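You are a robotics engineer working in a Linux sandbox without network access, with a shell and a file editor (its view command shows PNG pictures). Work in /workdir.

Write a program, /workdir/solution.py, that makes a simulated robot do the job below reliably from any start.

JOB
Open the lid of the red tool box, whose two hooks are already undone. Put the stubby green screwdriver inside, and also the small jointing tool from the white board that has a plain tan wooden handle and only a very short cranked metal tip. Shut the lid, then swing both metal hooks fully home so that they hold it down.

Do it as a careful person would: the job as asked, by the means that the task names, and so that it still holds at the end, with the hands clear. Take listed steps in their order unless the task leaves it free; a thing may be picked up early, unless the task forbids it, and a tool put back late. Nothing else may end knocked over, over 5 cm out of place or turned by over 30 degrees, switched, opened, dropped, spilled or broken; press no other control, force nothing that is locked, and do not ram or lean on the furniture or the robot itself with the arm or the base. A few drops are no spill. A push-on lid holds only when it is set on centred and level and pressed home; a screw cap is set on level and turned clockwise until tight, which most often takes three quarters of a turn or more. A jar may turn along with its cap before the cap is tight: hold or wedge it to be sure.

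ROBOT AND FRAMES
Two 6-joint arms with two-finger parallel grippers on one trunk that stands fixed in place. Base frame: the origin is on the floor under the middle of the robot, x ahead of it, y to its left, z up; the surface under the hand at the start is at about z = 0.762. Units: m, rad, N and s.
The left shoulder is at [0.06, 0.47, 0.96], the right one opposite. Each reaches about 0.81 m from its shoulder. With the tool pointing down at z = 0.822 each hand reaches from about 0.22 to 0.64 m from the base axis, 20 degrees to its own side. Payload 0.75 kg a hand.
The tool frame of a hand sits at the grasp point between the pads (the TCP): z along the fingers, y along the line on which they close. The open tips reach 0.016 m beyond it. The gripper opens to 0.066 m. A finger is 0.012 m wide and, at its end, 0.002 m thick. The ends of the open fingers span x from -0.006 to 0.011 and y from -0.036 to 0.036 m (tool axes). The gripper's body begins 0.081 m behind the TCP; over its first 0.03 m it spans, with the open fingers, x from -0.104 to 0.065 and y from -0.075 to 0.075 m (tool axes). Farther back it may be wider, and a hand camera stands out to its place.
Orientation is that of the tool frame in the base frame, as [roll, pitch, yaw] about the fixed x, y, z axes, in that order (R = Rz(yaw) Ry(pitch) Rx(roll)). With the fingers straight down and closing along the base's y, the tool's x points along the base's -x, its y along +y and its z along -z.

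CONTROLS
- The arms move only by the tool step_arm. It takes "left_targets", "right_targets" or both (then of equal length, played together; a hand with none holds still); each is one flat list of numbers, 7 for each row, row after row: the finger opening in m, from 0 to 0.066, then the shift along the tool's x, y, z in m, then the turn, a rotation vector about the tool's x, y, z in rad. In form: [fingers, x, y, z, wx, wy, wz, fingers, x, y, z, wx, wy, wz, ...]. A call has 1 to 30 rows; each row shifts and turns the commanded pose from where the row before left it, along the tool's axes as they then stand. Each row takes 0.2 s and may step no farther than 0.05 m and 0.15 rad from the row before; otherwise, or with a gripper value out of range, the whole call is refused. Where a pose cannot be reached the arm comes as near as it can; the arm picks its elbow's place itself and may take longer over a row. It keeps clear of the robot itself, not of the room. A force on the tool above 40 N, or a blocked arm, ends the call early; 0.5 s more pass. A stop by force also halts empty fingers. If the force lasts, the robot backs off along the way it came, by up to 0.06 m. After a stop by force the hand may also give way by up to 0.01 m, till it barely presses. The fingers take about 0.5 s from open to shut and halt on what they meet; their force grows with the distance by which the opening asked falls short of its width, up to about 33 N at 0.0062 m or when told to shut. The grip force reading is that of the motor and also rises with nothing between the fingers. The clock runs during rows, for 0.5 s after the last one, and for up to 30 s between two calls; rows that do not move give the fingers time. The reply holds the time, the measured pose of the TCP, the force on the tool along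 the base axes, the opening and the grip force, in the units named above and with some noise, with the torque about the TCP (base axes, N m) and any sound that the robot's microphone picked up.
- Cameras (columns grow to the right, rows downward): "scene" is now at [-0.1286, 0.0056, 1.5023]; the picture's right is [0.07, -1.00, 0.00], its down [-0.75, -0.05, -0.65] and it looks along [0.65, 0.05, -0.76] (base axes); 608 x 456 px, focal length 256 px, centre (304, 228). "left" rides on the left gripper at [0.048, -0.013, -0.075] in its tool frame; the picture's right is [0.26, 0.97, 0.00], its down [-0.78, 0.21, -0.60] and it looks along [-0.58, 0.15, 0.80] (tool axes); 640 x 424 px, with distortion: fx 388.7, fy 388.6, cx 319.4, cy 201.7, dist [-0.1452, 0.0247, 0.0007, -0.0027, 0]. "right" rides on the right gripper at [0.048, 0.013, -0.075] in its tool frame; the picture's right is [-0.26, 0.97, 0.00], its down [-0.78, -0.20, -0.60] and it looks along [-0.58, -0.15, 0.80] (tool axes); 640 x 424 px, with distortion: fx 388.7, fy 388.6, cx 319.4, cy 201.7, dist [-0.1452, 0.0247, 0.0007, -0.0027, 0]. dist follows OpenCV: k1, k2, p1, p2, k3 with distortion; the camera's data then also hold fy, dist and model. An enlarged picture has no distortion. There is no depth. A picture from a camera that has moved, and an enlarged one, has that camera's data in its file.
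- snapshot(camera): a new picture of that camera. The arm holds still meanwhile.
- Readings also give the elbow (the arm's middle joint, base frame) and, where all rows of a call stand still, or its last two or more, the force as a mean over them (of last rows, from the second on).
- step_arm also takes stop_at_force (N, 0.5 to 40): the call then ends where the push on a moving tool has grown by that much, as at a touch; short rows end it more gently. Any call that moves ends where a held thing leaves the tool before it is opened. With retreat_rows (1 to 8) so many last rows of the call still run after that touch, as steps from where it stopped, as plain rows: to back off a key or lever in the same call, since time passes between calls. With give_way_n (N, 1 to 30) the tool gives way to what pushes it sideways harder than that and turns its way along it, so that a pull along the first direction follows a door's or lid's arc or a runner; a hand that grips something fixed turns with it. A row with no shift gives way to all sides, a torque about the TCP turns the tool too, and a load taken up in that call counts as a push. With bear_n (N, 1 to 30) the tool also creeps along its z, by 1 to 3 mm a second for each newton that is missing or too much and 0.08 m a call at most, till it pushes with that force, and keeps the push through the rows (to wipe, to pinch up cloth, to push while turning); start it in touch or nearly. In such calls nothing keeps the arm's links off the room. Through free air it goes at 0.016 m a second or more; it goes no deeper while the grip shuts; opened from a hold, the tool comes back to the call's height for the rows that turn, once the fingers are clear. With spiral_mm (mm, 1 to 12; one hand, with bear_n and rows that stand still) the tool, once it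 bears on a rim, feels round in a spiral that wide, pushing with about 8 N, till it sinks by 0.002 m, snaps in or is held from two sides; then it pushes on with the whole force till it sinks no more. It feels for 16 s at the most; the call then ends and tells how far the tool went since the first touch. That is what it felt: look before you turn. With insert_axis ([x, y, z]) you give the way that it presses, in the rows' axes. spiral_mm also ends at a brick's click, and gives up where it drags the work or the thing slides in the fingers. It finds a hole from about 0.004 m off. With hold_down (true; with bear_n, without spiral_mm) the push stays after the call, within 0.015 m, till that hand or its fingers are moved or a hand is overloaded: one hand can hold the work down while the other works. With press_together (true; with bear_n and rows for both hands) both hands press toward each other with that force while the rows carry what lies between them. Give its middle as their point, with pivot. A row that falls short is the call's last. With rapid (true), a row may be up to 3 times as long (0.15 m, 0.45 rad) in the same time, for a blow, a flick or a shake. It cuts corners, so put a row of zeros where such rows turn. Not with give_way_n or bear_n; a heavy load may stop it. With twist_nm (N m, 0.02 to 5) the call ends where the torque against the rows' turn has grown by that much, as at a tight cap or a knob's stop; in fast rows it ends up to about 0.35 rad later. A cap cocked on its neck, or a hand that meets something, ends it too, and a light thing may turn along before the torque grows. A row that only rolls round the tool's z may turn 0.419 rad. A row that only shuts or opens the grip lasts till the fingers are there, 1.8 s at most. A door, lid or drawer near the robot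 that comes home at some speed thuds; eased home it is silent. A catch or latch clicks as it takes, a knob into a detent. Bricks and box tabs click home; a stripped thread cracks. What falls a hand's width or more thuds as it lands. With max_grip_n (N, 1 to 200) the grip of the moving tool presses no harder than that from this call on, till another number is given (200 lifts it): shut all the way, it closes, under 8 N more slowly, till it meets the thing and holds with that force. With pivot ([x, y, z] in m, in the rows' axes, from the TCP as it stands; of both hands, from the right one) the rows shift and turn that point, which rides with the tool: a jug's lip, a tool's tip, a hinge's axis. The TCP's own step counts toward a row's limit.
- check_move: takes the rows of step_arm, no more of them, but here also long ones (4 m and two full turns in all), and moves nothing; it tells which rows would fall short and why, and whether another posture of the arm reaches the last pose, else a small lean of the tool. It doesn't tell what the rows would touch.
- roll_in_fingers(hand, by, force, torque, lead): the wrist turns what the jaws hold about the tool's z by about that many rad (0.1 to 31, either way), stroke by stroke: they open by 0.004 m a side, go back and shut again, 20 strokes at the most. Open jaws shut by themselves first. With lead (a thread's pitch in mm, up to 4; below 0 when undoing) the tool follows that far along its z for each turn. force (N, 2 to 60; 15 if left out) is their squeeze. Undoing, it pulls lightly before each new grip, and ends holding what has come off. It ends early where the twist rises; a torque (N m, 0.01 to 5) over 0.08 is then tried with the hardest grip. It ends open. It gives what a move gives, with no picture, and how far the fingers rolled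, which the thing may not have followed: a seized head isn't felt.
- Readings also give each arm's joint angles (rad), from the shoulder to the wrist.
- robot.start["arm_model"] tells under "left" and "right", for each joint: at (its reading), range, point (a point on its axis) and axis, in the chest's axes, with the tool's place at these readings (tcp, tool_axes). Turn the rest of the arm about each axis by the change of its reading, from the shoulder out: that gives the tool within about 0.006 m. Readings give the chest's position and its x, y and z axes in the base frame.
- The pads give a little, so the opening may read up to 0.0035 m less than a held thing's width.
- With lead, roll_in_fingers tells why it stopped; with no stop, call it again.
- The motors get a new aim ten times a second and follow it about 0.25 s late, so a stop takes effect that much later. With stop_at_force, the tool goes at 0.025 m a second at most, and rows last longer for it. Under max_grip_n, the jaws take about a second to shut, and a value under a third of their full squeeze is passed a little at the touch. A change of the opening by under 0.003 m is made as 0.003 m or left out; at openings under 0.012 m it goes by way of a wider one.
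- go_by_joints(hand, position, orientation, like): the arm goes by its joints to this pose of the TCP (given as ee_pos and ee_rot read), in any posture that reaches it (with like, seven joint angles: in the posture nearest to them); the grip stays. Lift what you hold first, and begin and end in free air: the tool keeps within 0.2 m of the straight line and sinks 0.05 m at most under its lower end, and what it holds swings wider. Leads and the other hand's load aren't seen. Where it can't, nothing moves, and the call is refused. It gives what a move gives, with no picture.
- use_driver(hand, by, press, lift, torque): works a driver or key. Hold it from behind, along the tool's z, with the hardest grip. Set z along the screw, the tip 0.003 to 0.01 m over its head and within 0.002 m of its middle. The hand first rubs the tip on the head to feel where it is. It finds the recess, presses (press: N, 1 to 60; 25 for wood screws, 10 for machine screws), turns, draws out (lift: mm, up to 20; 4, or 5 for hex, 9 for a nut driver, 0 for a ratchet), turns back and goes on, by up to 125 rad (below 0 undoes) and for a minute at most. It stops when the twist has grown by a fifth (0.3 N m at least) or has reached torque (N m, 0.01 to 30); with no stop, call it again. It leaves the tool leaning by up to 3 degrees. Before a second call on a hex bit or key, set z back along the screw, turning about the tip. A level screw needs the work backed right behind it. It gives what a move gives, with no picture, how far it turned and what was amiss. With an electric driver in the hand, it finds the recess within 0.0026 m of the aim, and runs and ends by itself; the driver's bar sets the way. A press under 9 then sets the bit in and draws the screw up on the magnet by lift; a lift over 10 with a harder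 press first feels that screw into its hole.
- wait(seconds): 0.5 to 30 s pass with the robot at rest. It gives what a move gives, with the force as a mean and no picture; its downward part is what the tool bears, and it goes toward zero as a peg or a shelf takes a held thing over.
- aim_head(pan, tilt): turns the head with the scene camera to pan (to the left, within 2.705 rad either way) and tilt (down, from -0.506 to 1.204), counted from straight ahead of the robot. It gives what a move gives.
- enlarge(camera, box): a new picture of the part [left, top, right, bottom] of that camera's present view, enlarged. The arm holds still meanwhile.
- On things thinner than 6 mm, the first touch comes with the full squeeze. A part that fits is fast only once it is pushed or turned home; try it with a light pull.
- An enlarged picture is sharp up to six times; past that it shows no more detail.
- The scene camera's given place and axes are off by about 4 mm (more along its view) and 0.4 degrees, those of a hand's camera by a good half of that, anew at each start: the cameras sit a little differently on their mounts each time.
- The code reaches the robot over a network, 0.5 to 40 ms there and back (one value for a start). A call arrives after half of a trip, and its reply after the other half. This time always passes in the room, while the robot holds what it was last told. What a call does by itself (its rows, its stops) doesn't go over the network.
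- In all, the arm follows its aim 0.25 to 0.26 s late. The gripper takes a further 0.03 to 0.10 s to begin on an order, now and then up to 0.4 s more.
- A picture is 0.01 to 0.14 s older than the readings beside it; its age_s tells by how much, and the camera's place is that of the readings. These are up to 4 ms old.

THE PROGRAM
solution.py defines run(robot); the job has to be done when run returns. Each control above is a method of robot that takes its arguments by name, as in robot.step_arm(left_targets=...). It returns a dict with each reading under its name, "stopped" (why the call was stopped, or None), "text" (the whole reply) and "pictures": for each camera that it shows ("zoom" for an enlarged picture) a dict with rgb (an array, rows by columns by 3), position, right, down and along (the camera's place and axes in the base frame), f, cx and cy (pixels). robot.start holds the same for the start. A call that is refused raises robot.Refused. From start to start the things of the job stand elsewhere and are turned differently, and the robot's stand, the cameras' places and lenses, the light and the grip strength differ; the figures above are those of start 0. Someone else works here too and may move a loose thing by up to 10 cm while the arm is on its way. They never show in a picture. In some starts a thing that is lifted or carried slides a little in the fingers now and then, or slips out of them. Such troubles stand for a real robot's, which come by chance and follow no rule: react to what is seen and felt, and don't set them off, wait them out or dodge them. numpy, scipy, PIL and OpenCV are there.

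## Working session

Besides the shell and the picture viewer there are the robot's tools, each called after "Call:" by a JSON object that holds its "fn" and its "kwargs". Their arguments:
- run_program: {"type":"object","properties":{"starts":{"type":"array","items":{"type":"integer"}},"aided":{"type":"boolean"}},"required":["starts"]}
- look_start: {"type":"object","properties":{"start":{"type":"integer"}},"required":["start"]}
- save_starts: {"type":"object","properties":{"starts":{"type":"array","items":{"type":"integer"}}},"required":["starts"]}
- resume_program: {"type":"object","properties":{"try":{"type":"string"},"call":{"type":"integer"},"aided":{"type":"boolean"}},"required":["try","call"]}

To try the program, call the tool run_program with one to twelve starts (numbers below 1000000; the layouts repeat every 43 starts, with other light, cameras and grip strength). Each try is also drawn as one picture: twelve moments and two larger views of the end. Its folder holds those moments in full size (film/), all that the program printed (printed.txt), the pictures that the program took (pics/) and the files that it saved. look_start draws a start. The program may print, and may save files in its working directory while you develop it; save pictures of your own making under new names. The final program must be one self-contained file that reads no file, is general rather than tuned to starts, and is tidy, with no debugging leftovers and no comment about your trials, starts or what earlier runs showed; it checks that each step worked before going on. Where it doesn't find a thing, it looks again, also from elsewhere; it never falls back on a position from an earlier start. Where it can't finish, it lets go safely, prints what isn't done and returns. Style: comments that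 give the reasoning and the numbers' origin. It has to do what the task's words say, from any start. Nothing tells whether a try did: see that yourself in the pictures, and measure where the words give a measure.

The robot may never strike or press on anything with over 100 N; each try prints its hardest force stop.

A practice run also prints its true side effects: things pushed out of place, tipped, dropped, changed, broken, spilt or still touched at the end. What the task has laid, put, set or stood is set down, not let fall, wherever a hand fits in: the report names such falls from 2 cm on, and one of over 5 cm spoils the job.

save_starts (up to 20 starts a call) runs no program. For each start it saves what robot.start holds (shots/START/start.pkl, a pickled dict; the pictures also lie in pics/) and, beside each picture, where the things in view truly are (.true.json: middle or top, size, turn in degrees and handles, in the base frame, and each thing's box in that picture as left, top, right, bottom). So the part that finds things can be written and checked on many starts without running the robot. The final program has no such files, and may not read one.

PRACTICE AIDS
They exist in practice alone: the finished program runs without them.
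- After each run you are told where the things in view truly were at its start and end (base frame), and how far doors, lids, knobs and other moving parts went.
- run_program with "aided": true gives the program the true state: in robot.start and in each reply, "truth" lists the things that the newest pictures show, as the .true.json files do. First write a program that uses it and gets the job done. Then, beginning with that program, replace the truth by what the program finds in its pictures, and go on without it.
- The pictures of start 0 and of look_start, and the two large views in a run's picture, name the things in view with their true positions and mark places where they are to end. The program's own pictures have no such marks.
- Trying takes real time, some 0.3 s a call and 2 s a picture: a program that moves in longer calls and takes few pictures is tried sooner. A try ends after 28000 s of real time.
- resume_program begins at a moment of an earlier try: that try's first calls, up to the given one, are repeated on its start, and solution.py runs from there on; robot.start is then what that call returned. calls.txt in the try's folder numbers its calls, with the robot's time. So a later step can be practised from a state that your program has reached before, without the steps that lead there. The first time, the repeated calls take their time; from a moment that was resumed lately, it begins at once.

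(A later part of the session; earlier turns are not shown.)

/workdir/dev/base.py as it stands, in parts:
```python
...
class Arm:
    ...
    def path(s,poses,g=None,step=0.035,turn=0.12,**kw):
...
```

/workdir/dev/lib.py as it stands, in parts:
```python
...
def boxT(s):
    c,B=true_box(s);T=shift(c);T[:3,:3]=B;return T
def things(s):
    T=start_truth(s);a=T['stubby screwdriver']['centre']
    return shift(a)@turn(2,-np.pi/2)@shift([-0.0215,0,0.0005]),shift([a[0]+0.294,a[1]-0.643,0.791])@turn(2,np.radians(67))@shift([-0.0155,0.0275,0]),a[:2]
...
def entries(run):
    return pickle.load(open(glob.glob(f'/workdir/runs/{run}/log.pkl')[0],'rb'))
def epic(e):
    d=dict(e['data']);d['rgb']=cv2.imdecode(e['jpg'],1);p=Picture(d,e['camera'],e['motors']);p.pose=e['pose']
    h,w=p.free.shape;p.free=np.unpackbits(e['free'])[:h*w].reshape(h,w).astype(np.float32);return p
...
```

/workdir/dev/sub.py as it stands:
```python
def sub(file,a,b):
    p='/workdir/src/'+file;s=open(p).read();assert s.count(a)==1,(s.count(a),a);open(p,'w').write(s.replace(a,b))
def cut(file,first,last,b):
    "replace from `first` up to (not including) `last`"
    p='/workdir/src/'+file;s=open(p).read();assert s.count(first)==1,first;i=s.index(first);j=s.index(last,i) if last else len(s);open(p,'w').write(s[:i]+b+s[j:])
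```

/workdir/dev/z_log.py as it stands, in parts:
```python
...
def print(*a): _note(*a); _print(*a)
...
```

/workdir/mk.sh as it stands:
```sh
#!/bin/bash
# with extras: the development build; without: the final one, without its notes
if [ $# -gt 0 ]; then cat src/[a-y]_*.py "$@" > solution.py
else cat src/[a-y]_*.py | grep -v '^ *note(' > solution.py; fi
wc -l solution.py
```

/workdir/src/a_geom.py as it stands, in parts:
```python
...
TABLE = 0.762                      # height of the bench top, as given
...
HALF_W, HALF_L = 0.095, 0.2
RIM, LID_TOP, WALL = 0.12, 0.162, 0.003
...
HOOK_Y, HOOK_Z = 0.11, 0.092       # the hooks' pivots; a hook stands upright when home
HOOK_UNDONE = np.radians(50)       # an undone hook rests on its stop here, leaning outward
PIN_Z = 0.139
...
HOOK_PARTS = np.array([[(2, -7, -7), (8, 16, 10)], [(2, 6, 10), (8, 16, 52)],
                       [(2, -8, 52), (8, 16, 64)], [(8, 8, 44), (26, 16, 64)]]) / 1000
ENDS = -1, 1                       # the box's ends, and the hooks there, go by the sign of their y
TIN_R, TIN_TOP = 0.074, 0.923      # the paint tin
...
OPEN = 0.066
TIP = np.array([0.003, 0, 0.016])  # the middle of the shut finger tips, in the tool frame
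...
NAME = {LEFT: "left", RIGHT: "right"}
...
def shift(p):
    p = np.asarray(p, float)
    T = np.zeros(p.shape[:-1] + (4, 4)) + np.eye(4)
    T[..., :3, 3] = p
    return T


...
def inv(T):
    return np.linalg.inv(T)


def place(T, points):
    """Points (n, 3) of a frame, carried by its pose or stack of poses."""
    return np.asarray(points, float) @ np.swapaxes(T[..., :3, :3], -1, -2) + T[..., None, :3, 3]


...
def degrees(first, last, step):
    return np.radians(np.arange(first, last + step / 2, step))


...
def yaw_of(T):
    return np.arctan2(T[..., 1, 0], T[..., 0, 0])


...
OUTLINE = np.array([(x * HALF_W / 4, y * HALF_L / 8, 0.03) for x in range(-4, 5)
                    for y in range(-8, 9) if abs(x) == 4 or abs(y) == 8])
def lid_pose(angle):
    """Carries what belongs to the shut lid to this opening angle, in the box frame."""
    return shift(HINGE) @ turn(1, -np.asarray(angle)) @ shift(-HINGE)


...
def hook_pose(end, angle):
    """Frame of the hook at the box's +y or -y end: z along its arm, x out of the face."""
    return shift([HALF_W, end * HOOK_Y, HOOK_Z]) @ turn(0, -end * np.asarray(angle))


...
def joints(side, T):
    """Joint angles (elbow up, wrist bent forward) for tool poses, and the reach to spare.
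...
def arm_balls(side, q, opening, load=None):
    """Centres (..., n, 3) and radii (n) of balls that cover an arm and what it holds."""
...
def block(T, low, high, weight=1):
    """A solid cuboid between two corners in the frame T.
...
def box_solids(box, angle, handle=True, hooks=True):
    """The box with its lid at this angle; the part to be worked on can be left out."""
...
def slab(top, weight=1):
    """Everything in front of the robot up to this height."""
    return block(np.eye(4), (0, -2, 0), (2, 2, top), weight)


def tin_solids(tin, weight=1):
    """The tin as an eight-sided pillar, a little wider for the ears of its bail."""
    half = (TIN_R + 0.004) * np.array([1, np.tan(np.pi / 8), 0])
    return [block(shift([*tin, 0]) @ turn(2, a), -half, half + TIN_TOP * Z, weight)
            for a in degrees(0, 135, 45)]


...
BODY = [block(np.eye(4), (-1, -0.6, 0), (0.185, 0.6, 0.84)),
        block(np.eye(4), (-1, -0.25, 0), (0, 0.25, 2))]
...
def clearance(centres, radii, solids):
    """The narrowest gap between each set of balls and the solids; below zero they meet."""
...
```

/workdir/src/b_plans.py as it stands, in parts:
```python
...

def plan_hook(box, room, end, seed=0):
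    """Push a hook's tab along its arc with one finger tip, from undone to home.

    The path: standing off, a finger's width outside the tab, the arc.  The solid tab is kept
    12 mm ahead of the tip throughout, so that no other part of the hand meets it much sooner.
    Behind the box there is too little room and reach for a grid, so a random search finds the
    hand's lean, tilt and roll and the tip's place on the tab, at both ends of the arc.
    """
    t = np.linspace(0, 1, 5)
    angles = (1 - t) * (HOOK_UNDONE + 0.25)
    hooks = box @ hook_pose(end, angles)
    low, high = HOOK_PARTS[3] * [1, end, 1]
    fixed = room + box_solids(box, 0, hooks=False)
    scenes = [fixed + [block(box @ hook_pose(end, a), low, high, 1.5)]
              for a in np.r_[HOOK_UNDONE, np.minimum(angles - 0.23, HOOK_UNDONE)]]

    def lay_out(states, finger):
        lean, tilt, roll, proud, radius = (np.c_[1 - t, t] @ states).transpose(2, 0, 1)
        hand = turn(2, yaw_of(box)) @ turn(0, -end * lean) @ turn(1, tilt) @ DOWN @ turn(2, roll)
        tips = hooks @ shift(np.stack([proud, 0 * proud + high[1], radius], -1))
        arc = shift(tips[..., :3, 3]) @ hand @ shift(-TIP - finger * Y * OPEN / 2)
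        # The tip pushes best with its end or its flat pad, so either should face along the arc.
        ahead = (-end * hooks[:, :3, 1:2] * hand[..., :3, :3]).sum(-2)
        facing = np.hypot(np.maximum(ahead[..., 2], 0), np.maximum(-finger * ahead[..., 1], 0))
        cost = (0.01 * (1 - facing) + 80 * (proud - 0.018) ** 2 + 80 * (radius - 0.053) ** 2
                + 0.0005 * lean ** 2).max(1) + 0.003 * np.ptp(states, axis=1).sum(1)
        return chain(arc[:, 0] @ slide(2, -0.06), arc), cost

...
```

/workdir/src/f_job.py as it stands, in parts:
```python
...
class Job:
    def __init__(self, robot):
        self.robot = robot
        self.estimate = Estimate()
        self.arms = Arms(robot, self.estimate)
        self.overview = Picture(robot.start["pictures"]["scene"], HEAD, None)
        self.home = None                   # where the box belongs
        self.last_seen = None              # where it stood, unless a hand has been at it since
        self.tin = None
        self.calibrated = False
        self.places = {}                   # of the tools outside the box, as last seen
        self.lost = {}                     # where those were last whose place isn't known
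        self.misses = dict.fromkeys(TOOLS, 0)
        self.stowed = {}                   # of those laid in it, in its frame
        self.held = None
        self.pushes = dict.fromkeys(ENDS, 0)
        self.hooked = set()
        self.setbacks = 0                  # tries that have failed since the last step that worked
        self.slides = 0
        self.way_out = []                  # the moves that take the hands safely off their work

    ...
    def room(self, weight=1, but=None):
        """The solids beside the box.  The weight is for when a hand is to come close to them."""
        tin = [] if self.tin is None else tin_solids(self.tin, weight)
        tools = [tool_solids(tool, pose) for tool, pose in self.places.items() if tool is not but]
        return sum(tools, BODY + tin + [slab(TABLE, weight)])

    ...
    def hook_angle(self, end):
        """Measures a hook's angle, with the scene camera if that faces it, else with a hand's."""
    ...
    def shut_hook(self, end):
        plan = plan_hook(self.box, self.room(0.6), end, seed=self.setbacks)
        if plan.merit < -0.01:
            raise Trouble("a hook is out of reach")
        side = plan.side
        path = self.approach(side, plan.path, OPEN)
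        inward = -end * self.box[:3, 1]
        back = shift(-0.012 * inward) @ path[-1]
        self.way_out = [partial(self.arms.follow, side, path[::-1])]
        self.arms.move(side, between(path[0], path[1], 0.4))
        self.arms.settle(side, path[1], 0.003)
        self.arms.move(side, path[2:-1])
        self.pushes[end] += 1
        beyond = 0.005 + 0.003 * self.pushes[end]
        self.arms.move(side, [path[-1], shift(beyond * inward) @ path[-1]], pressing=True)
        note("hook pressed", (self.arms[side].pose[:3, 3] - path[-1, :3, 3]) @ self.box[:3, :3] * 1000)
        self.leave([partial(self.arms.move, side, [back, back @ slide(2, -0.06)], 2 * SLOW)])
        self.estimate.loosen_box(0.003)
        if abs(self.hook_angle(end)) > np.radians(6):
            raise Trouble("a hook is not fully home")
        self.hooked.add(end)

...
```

```bash
cd /workdir; sed -n 105,126p runs/041_start320/notes.txt | cut -c1-160; cd dev; cat > p3.py <<'E'
from lib import *
L=entries('041_start320')
for e in L:
    if e['what'].startswith('shut_hook') and e['call']<180:
        t=e['truth']['tool box']; print(e['call'],e['camera'],e['box'][:2,3],np.degrees(yaw_of(e['box'])),t['centre'],t['yaw'])
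        if e['call']>170: E=e
prev=[e for e in L if e['call']<173][-1]
box=prev['box']; room=BODY+tin_solids(prev['tin'],0.6)+[slab(TABLE,0.6)]
p=plan_hook(box,room,1,0); print(p.merit,p.side)
r=inv(box)@p.path; print(r[:,:3,3]); print(r[1,:3,:3])
q=joints(p.side,p.path[1])[0]
for i,(lo,hi) in enumerate(HOOK_PARTS):
    for a in (50,52): print(i,a,clearance(*arm_balls(p.side,q,OPEN),[block(box@hook_pose(1,np.radians(a)),lo,hi)])*1000)
print('box',clearance(*arm_balls(p.side,q,OPEN),box_solids(box,0,hooks=False))*1000)
print(place(r[1],[TIP+Y*OPEN/2,TIP-Y*OPEN/2]))
cv2.imwrite('../view/a.png',epic(E).rgb[...,::-1])
E
python p3.py
```

```text
[155] lid [0.98 0.78]
[156]   learn 0 True 0 box [ 0.379 -0.114] 173.5 (array([2.6, 0.6]), 'lid', -0.0)
[156] > shut_hook -1
[161]   learn -1 True 0 box [ 0.379 -0.114] 173.5 (array([2.5, 0.6]), 'lid', -0.0)
[163]   settle -1 1.0
[165] hook pressed [-1.681  5.316  0.09 ]
[166] > hook_angle -1
[170]   learn 0 True 0 box [ 0.379 -0.117] 174.0 (array([ 2.1, -0.2]), 'lid', -0.0)
[170] hook -1 0.62 0.27 1
[170] > survey
[171] tin 0.82875776 [0.374 0.307]
[171] lid [0.98 0.78]
[172]   learn 0 True 0 box [ 0.379 -0.117] 173.7 (array([ 2.3, -0.1]), 'lid', -0.0)
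[172] > shut_hook 1
[175]   learn 1 True 0 box [ 0.38  -0.118] 173.8 (array([ 2.8, -0.8]), 'lid', -0.0)
[177]   truth stubby screwdriver [0.433, -0.06, 0.782] -> [0.439, -0.054, 0.782] -36.0
[177]   truth tool box [0.377, -0.117, 0.822] -> [0.383, -0.112, 0.822] -97.0
[177]   truth short jointer [0.343, -0.195, 0.778] -> [0.348, -0.19, 0.778] -93.0
[179]   settle 1 1.3
[181] hook pressed [ 0.112 -6.728 -2.018]
[182] > hook_angle 1
[185]   learn 0 True 0 box [ 0.385 -0.112] 173.5 (array([ 1.9, -0.2]), 'lid', -0.0)
161 -1 [ 0.379 -0.114] 173.4953473894952 [0.376, -0.115, 0.822] -97.0
175 1 [ 0.38  -0.118] 173.84845529142586 [0.377, -0.117, 0.822] -96.0
0.011935569453554628 1
[[0.149 0.159 0.177]
 [0.121 0.141 0.127]
 [0.12  0.136 0.142]
 [0.119 0.127 0.155]
 [0.119 0.114 0.165]
 [0.118 0.099 0.171]]
[[ 0.88   0.05  -0.472]
 [-0.101 -0.952 -0.289]
 [-0.464  0.302 -0.833]]
0 50 24.365068186809744
0 52 24.60303734022601
1 50 13.215269202580371
1 52 11.796867443217964
2 50 10.21388313763878
2 52 9.228249339876735
3 50 4.529084020159357
3 52 2.808717942625321
box 6.550050892854277
[[0.117 0.105 0.122]
 [0.114 0.168 0.102]]
```

```bash
cd /workdir/dev; cat > h5.py <<'E'
from lib import *
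und=np.radians(float(sys.argv[2])) if sys.argv[2:] else None
for s in list(range(43))[int(sys.argv[1])::2]:
    b=boxT(s);sd,jt,tin=things(s);room=BODY+tin_solids(tin,0.6)+[slab(TABLE,0.6)]
    line='%2d %s'%(s,'AB'[int(b[0,0]>0)])
    for end in ENDS:
        p=plan_hook(b,room,end) if und is None else plan_hook(b,room,end,und)
        q=joints(p.side,p.path)[0]; B=arm_balls(p.side,q[1],OPEN)
        g=[clearance(*B,[block(b@hook_pose(end,und or np.radians(52)),*(part*[1,end,1]))])*1000 for part in HOOK_PARTS]
        line+=' | %s m%3.0f tab%3.0f arm%3.0f box%3.0f'%(NAME[p.side][0],p.merit*1000,g[3],min(g[:3]),clearance(*B,box_solids(b,0,hooks=False))*1000)
    print(line,flush=True)
E
export OMP_NUM_THREADS=1; (python h5.py 0 > /tmp/a0 & python h5.py 1 > /tmp/a1; wait); sort -n /tmp/a0 /tmp/a1 > /tmp/before
cat > /tmp/ed.py <<'E'
import sys; sys.path.insert(0,'/workdir/dev')
from sub import *
A,B,D,F=('a_geom.py','b_plans.py','d_arm.py','f_job.py')
sub(A,"HOOK_UNDONE = np.radians(50)       # an undone hook rests on its stop here, leaning outward","HOOK_UNDONE = np.radians(52)       # an undone hook leans outward this far, unless it is knocked")
sub(B,'''def plan_hook(box, room, end, seed=0):
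    """Push a hook's tab along its arc with one finger tip, from undone to home.
''','''def plan_hook(box, room, end, undone=HOOK_UNDONE, seed=0):
    """Push a hook's tab along its arc with one finger tip, from the angle undone to home.
''')
cut(B,'''    angles = (1 - t) * (HOOK_UNDONE + 0.25)''','''    def lay_out(states, finger):''','''    angles = (1 - t) * (undone + 0.25)
    hooks = box @ hook_pose(end, angles)
    parts = HOOK_PARTS * [1, end, 1]
    # A finger that came down on the hook would swing it farther open, so it gives it a wide berth.
    berth = np.outer(t == 0, [0, 0.007 * end, 0.007])
    fixed = room + box_solids(box, 0, hooks=False)
    scenes = [fixed + [block(box @ hook_pose(end, undone), *part) for part in parts]] * 2
    scenes += [fixed + [block(box @ hook_pose(end, a - 0.23), *parts[3], 1.5)] for a in angles[1:]]

''')
sub(B,"tips = hooks @ shift(np.stack([proud, 0 * proud + high[1], radius], -1))","tips = hooks @ shift(np.stack([proud, 0 * proud + parts[3, 1, 1], radius], -1) + berth)")
E
python /tmp/ed.py;  (python h5.py 0 > /tmp/a0 & python h5.py 1 > /tmp/a1; wait); sort -n /tmp/a0 /tmp/a1 > /tmp/after; paste /tmp/before <(cut -c5- /tmp/after) | sed 's/tab//g; s/arm//g; s/box//g'
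```

```text
 0 B | r m 21  10  12  13 | l m  5  11  16   4	 | r m 21  21  22  13 | l m  7  21  19   4
 1 B | r m 21  10  12  12 | l m 18  11  15  12	 | r m 21  20  22  14 | l m 17  20  21  12
 2 A | l m 18   6  12  12 | r m 19   6  12  13	 | l m 19  14  19  14 | r m 19  17  20  12
 3 A | l m 21  10  13  15 | r m 16  10  14  12	 | l m 21  20  22  13 | r m 16  21  22  12
 4 B | r m 21  10  12  13 | l m-23  11  17  -3	 | r m 21  20  21  12 | l m-25  21  17  -5
 5 A | l m 15   5  10  10 | r m 19   5   8  11	 | l m 16  14  21  12 | r m 19  15  18  13
 6 B | r m-38  -8  -6  -9 | l m 10   3   7   5	 | r m-40 -10 -10 -10 | l m  7  14  15   4
 7 A | l m 20   7  12  12 | r m 13   4  10   8	 | l m 20  19  22  13 | r m 15  13  17  11
 8 A | l m 21   8  12  12 | r m 13   4  11   8	 | l m 20  20  22  14 | r m 16  13  16  12
 9 A | l m 20   6  11  13 | r m 14   4  10   9	 | l m 20  19  22  12 | r m 17  13  15  12
10 B | r m 21  10  12  13 | l m-39   9  10  -9	 | r m 21  21  21  13 | l m-44  20  17 -10
11 A | l m 20   6  10  12 | r m 21  11  13  12	 | l m 20  16  19  13 | r m 21  21  22  14
12 A | l m 18   5   9  11 | r m 20   7  10  12	 | l m 17  14  16  11 | r m 20  18  20  12
13 B | r m 20  11  14  13 | l m  8  11  15   5	 | r m 20  21  21  13 | l m  6  21  21   3
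14 A | l m 20  10  13  12 | r m 15   4  11  10	 | l m 20  20  21  13 | r m 17  13  17  11
15 B | r m 11  10  14   5 | l m 21  10  12  13	 | r m 11  21  19   5 | l m 21  21  21  12
16 A | l m 19   8  12  12 | r m 21  11  12  13	 | l m 19  19  21  11 | r m 21  20  22  12
17 A | l m 19   6  12  12 | r m 16   5  11  10	 | l m 19  16  20  12 | r m 18  14  18  13
18 A | l m 20   6  12  13 | r m 21  11  13  12	 | l m 20  17  21  12 | r m 20  21  22  13
19 A | l m 20   7  12  12 | r m 12   2   8   7	 | l m 20  19  22  12 | r m 16  12  15  11
20 B | r m  6  11  16   3 | l m -3   5   9   3	 | r m  4  21  19   4 | l m-11  14  15  -1
21 B | r m 21  10  12  12 | r m-23  -5  -1  -4	 | r m 21  20  21  13 | r m-23  -1   2  -3
22 A | l m 14   3   7   8 | r m 19  10  12  11	 | l m 15  12  17  11 | r m 20  19  21  12
23 B | r m 21  10  12  13 | l m-17  10  14  -2	 | r m 21  20  21  12 | l m-23  20  18  -4
24 A | l m 21  10  12  13 | r m 21  10  12  12	 | l m 21  20  21  12 | r m 21  21  22  13
25 B | r m 21  11  13  12 | l m-15  10  15  -1	 | r m 21  21  22  13 | l m-19  21  18  -3
26 A | l m 19   6  13  12 | r m 18  11  13  13	 | l m 19  15  20  12 | r m 19  14  19  13
27 A | l m 21  10  11  13 | r m 21  10  12  12	 | l m 21  21  22  13 | r m 21  21  22  12
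28 A | l m 17   5  11  10 | r m 20   7  12  13	 | l m 18  13  20  15 | r m 20  17  19  12
29 B | r m 15  11  15   9 | l m 21  11  13  13	 | r m 14  22  21   8 | l m 20  22  22  13
30 A | l m 18  11  15  12 | r m 15   3  10   8	 | l m 20  20  22  13 | r m 17  14  17  12
31 A | l m 17   8  11  12 | r m 21   8  12  12	 | l m 16  13  19  15 | r m 21  19  21  14
32 A | l m 19   6  11  13 | r m 21  11  13  12	 | l m 19  15  18  13 | r m 20  21  20  12
33 A | l m 18   6  11  12 | r m 21  10  12  13	 | l m 18  15  17  12 | r m 21  21  22  13
34 B | r m 10  11  15   4 | l m 11   1   6   5	 | r m  9  22  19   5 | l m 11   8  11   6
35 B | r m 12  11  15   6 | l m 20  11  13  12	 | r m 11  21  19   4 | l m 21  21  22  14
36 B | r m 21  10  12  13 | l m 14  11  15   7	 | r m 21  20  21  12 | l m 13  21  21  10
37 A | l m 15   4   9   9 | r m 20  10  13  12	 | l m 14  14  16  11 | r m 21  20  21  12
38 A | l m 21  10  13  13 | r m 14  10  14  12	 | l m 21  19  21  13 | r m 15  13  18  13
39 B | r m  2  11  17   3 | l m 20  10  12  13	 | r m  2  21  21   4 | l m 20  21  22  14
40 B | r m 21  10  11  13 | l m  7  11  15   4	 | r m 21  20  21  13 | l m  7  22  21   5
41 A | l m 20   8  12  12 | r m 21  11  13  14	 | l m 20  19  22  13 | r m 21  21  22  13
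42 A | l m 20   7  11  13 | r m 16   4  11   9	 | l m 20  20  22  13 | r m 18  13  17  13
```

```bash
cd /workdir/dev; cat m4.py; cat > h6.py <<'E'
from lib import *
for s,end in ((20,1),(20,-1),(39,-1),(13,1),(34,1),(6,1)):
    b=boxT(s);sd,jt,tin=things(s);room=BODY+tin_solids(tin,0.6)+[slab(TABLE,0.6)]
    print(s,end,[round(plan_hook(b,room,end,seed=k).merit*1000) for k in range(6)])
E
export OMP_NUM_THREADS=1; (python h6.py > /tmp/a0 & python h5.py 1 80 > /tmp/a1; wait); cat /tmp/a0 /tmp/a1
```

```text
from lib import *
import lib
class J(Job):
    def __init__(j,s):
        j.estimate=Estimate();j.home=boxT(s);j.estimate.set_box(j.home,0.001);sd,jt,j.tin=things(s);j.tin=np.array(j.tin)
        j.places={SCREWDRIVER:sd,JOINTER:jt};j.stowed={};j.estimate.set_lid(LID_OPEN);j.misses=dict.fromkeys(TOOLS,0);j.setbacks=0;j.slides=0;j.n={}
    def ease(j,box,w):
        t=time.time();r=Job.ease(j,box,w);k=getattr(w,'name',w);a=j.n.setdefault(k,[0,0]);a[0]+=1;a[1]+=round(time.time()-t,1);return r
    def slide_box(j,goal):
        print('   goal',((goal-j.home)[:2,3]*1000).round(),np.degrees(yaw_of(inv(j.home)@goal)).round(),[round(Job.ease(j,goal,w)*1000) for w in (SLIDE,LID,*j.places,*ENDS)]);j.slides+=1
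        j.estimate.set_box(goal,0.001)
if __name__=='__main__':
  for s in (eval(sys.argv[2]) if sys.argv[2:] else [0,4,6,10,21,23,25,20,39,2])[int(sys.argv[1])::2]:
    j=J(s);t=time.time();print(s,[round(Job.ease(j,j.box,w)*1000) for w in (LID,*TOOLS,*ENDS)])
    works=(*TOOLS,LID,*ENDS)
    for k in range(3):
        while j.make_room(works[k:]): print('   before',getattr(works[k],'name',works[k]))
        j.places.pop(works[k],0)
    print('  ','%.0fs'%(time.time()-t),{k:v[0] for k,v in j.n.items()},flush=True)
20 1 [-11, -11, -10, -10, -11, -10]
20 -1 [4, 2, 2, 2, 6, 3]
39 -1 [2, -2, -1, 1, 2, -1]
13 1 [6, 5, 7, 6, 7, 4]
34 1 [11, 10, 10, 10, 10, 10]
6 1 [7, 7, 8, 8, 8, 6]
 1 B | r m 20 tab 19 arm 21 box 12 | l m 11 tab 13 arm 16 box 11
 3 A | l m 13 tab 10 arm 13 box 11 | r m 16 tab 21 arm 22 box 13
 5 A | l m  3 tab  4 arm  5 box 13 | r m -8 tab -1 arm  2 box -1
 7 A | l m 12 tab 14 arm 16 box  7 | r m  5 tab  9 arm 12 box  9
 9 A | l m 12 tab 14 arm 16 box  7 | r m  5 tab  5 arm  5 box  7
11 A | l m  8 tab  6 arm  9 box  5 | r m 18 tab 18 arm 20 box 12
13 B | r m 18 tab 17 arm 19 box 12 | l m -3 tab 19 arm 21 box  4
15 B | r m  6 tab 19 arm 20 box  5 | l m 19 tab 16 arm 18 box 12
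17 A | l m  7 tab  7 arm  6 box 11 | r m  6 tab  5 arm  7 box 10
19 A | l m 13 tab 14 arm 17 box 10 | r m  3 tab 11 arm 14 box  9
21 B | r m 20 tab 20 arm 22 box 13 | r m-39 tab -2 arm 15 box  1
23 B | r m 20 tab 20 arm 21 box 13 | r m-40 tab -4 arm 14 box -4
25 B | r m 20 tab 21 arm 22 box 12 | l m-61 tab  8 arm  8 box-10
27 A | l m 14 tab 11 arm 15 box 11 | r m 20 tab 21 arm 22 box 13
29 B | r m 10 tab 17 arm 18 box  6 | l m 20 tab 18 arm 20 box 12
31 A | l m  7 tab  5 arm  8 box  4 | r m 12 tab 10 arm 12 box 15
33 A | r m-19 tab -4 arm -2 box -4 | r m 20 tab 21 arm 22 box 13
35 B | r m  6 tab 20 arm 21 box  7 | l m 20 tab 17 arm 19 box 13
37 A | l m  1 tab  3 arm  8 box  4 | r m -7 tab  0 arm  4 box -0
39 B | r m -5 tab 12 arm 13 box  3 | l m 16 tab 13 arm 18 box 12
41 A | l m 12 tab  8 arm 12 box  8 | r m 20 tab 18 arm 20 box 12
```

```bash
cd /workdir/dev; cat > /tmp/ed.py <<'E'
import sys; sys.path.insert(0,'/workdir/dev')
from sub import *
A,B,D,F=('a_geom.py','b_plans.py','d_arm.py','f_job.py')
sub(F,'''        self.hooked = set()
''','''        self.knocked = {}                  # the angles of hooks that were seen farther open
        self.hooked = set()
''')
sub(F,'''        plan = plan_hook(self.box, self.room(0.6), end, seed=self.setbacks)
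''','''        undone = self.knocked.pop(end, HOOK_UNDONE)
        plan = plan_hook(self.box, self.room(0.6), end, undone, seed=self.setbacks)
''')
sub(F,'''        if abs(self.hook_angle(end)) > np.radians(6):
            raise''','''        angle = self.hook_angle(end)
        if angle > HOOK_UNDONE:
            self.knocked[end] = angle
        if abs(angle) > np.radians(6):
            raise''')
E
python /tmp/ed.py; export OMP_NUM_THREADS=1; time (python m4.py 0 "[20,39,0,4,6,10,21,23,25,13]" > /tmp/a0 & python m4.py 1 "[20,39,0,4,6,10,21,23,25,13]" > /tmp/a1; wait); cat /tmp/a0 /tmp/a1
```

```text
20 [9, 10, 2, 9, -5]
   goal [-20. -20.] 0.0 [26, 12, 12, 5, 12, 2]
   before screwdriver
   84s {'screwdriver': 4, 'jointer': 5, 'lid': 6, -1: 6, 1: 56, 'slide': 2}
0 [21, -1000, 16, 26, 12]
   goal [0. 0.] 6.0 [26, 18, 10, 17, 26, 16]
   before screwdriver
   48s {'screwdriver': 3, 'slide': 1, 'jointer': 3, 'lid': 4, -1: 4, 1: 4}
6 [18, 4, 2, -35, 13]
   goal [-40.   0.] -12.0 [26, 19, 11, 9, 10, 8]
   before screwdriver
   102s {'screwdriver': 14, 'jointer': 6, 'lid': 7, -1: 37, 'slide': 5, 1: 12}
21 [10, -1000, 17, 26, -18]
   goal [-20.   0.] 18.0 [3, 9, 8, 17, 25, 4]
   before screwdriver
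   102s {'screwdriver': 21, 'slide': 20, 'jointer': 4, 'lid': 5, -1: 5, 1: 35}
25 [10, -4, 18, 26, -17]
   goal [-40.   0.] 6.0 [26, 12, 9, 18, 26, 10]
   before screwdriver
   91s {'screwdriver': 13, 'jointer': 8, 'lid': 12, -1: 8, 1: 21, 'slide': 7}
39 [14, 10, 9, 7, 25]
   32s {'screwdriver': 1, 'jointer': 2, 'lid': 3, -1: 3, 1: 3}
4 [15, -16, 18, 26, -27]
   goal [-20.   0.] 12.0 [26, 18, 11, 18, 26, 12]
   before screwdriver
   68s {'screwdriver': 10, 'slide': 8, 'jointer': 9, 'lid': 10, -1: 10, 1: 18}
10 [21, -1000, 17, 26, -39]
   goal [0. 0.] 24.0 [23, 21, 11, 17, 26, 16]
   before screwdriver
   389s {'screwdriver': 43, 'slide': 11, 'jointer': 4, 'lid': 5, -1: 5, 1: 5}
23 [17, 4, 18, 26, -13]
   goal [-20.  20.] 6.0 [25, 20, 11, 18, 26, 11]
   before screwdriver
   44s {'screwdriver': 5, 'jointer': 6, 'lid': 7, -1: 7, 1: 16, 'slide': 4}
13 [8, 11, 17, 25, 11]
   11s {'screwdriver': 1, 'jointer': 2, 'lid': 3, -1: 3, 1: 3}
real	9m5.094s
user	15m42.067s
sys	0m21.082s
```

```bash
cd /workdir; for d in runs/041_start268 runs/035_start225; do sed -n 4,14p $d/trace.txt | cut -c1-130; grep -B3 -m1 "> open_lid" $d/notes.txt | head -3; done; cd dev; cat > p4.py <<'E'
from lib import *
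for s in range(43):
    b=boxT(s);sd,jt,tin=things(s)
    pts=np.array([(x,y,z) for x in np.linspace(-HALF_W,HALF_W,40) for y in np.linspace(-HALF_L,HALF_L,81) for z in (RIM,LID_TOP)])
    g=[]
    for a in np.radians([60,70,80,90,95,100,105]):
        P=place(b@lid_pose(a),pts); d=np.hypot(*(P[:,:2]-tin).T)-TIN_R; h=P[:,2]-TIN_TOP
        g.append((np.hypot(np.maximum(d,0),np.maximum(h,0))+np.minimum(np.maximum(d,h),0)).min()*1000)
    if min(g)<25: print(s,np.round(g), 'outline',clearance(place(b,OUTLINE),0,tin_solids(tin))*1000)
E
python p4.py
```

```text
49 take_handle 4 l [395.3  72.6 956.9] box [376  58 822] 51.0 lid -0.0 F 7 [50.3, 50.3]
50 take_handle 1 l [395.1  74.  953.5] box [377  58 822] 51.0 lid -0.0 F 10 [50.3, 50.3]
51 take_handle 24 l [343.8 109.1 999.8] box [375  59 822] 51.0 lid 36.5 F 20 [50.3, 50.4]
52 take_handle 23 l [ 308.   131.6 1005.5] box [376  54 822] 50.0 lid 58.7 F 20 [50.3, 50.5]
53 take_handle 23 l [272.6 155.4 992.7] box [377  51 822] 49.0 lid 81.1 F 7 [50.3, 50.6]
54 take_handle 23 l [242.  174.6 964.6] box [379  47 827] 48.0 lid 105.0 F 22 [50.3, 50.7]
55 take_handle 1 l [241.1 174.8 964.6] box [379  44 822] 48.0 lid 105.0 F 1 [50.3, 50.7]
56 take_handle 9 l [173.5 213.7 951.4] box [379  44 822] 48.0 lid 105.0 F 9 [50.3, 50.7]
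62 slide_box 1 r [ 280.6 -547.4 1161.7] box [379  44 822] 48.0 lid 105.0 F 3 [51.4, 50.9]
64 slide_box 21 r [ 248.7 -106.8  943.2] box [379  44 822] 48.0 lid 105.0 F 14 [51.5, 50.9]
66 slide_box 4 r [ 247.  -103.2  911.9] box [379  44 822] 48.0 lid 105.0 F 6 [51.5, 50.9]
[42] tin 0.7939174 [0.382 0.353]
[42] lid [1.07 0.84]
[43]   learn 0 True 0 box [0.38  0.052] -38.6 (array([ 3.5, -5.7]), 'lid', -0.0)
10 [ -8. -11. -13. -13. -15. -17. -18.] outline 17.0318032467805sed: can't read runs/035_start225/trace.txt: No such file or directory
grep: runs/035_start225/notes.txt: No such file or directory
```

```bash
cd /workdir; for d in runs/*_start{96,139,182,225}; do [ -f $d/trace.txt ] && { echo $d; grep -m16 "take_handle\|open_lid" $d/trace.txt | sed -n 5,16p | cut -c1-110; }; done; ls runs/041_start268/film; python -c "
import cv2,glob,numpy as np
f=sorted(glob.glob('runs/041_start268/film/*.png'))
cv2.imwrite('view/a.png',np.hstack([cv2.imread(x) for x in f[3:5]]))"
```

```text
runs/033_start225
40 take_handle 1 l [393.5  70.6 953.8] box [377  57 822] 51.0 lid -0.0 [50.3, 50.3]
41 take_handle 24 l [342.  106.1 999.7] box [376  58 822] 51.0 lid 36.6 [50.3, 50.4]
42 take_handle 23 l [ 307.3  128.7 1005.8] box [378  55 822] 50.0 lid 58.2 [50.3, 50.5]
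43 take_handle 23 l [271.9 153.8 992.3] box [379  51 822] 49.0 lid 81.3 [50.3, 50.6]
44 take_handle 23 l [243.1 175.5 962.9] box [380  48 826] 47.0 lid 105.0 [50.3, 50.7]
45 take_handle 1 l [240.  175.3 962.7] box [381  46 822] 47.0 lid 105.0 [50.3, 50.7]
46 take_handle 9 l [172.5 213.6 954.5] box [381  46 822] 47.0 lid 105.0 [50.3, 50.7]
130 take_handle 1 l [ 271.5  552.1 1164.2] box [378  42 822] 75.0 lid 24.8 [53.6, 51.4]
131 take_handle 24 l [ 315.4   78.8 1049.1] box [378  42 822] 75.0 lid 24.9 [53.7, 51.5]
133 take_handle 6 l [ 326.6   55.2 1013. ] box [378  42 822] 75.0 lid 24.9 [53.7, 51.5]
134 take_handle 4 l [335.9  40.8 989.4] box [378  42 822] 75.0 lid 24.9 [53.7, 51.5]
135 take_handle 1 l [336.2  38.4 988.5] box [378  42 822] 75.0 lid 25.0 [53.8, 51.6]
00_0s.png
01_21s.png
02_47s.png
03_71s.png
04_94s.png
05_110s.png
06_167s.png
07_203s.png
08_282s.png
09_335s.png
10_417s.png
11_467s.png
```

View /workdir/view/a.png

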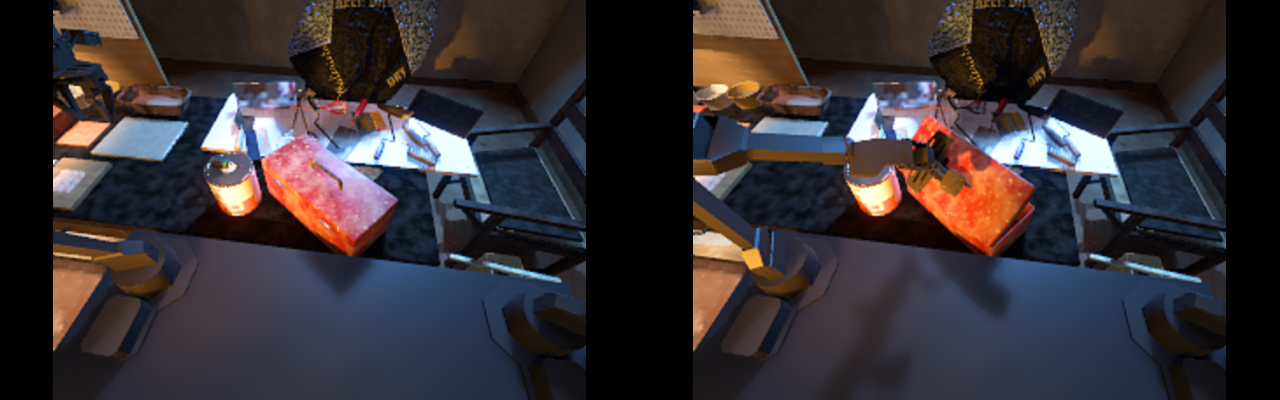

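```bash
cd /workdir; ./mk.sh; python /tmp/unused.py; awk 'length>100' solution.py; ./mk.sh dev/z_log.py
```

```text
2092 solution.py
def run
undefined set()
2161 solution.py
```

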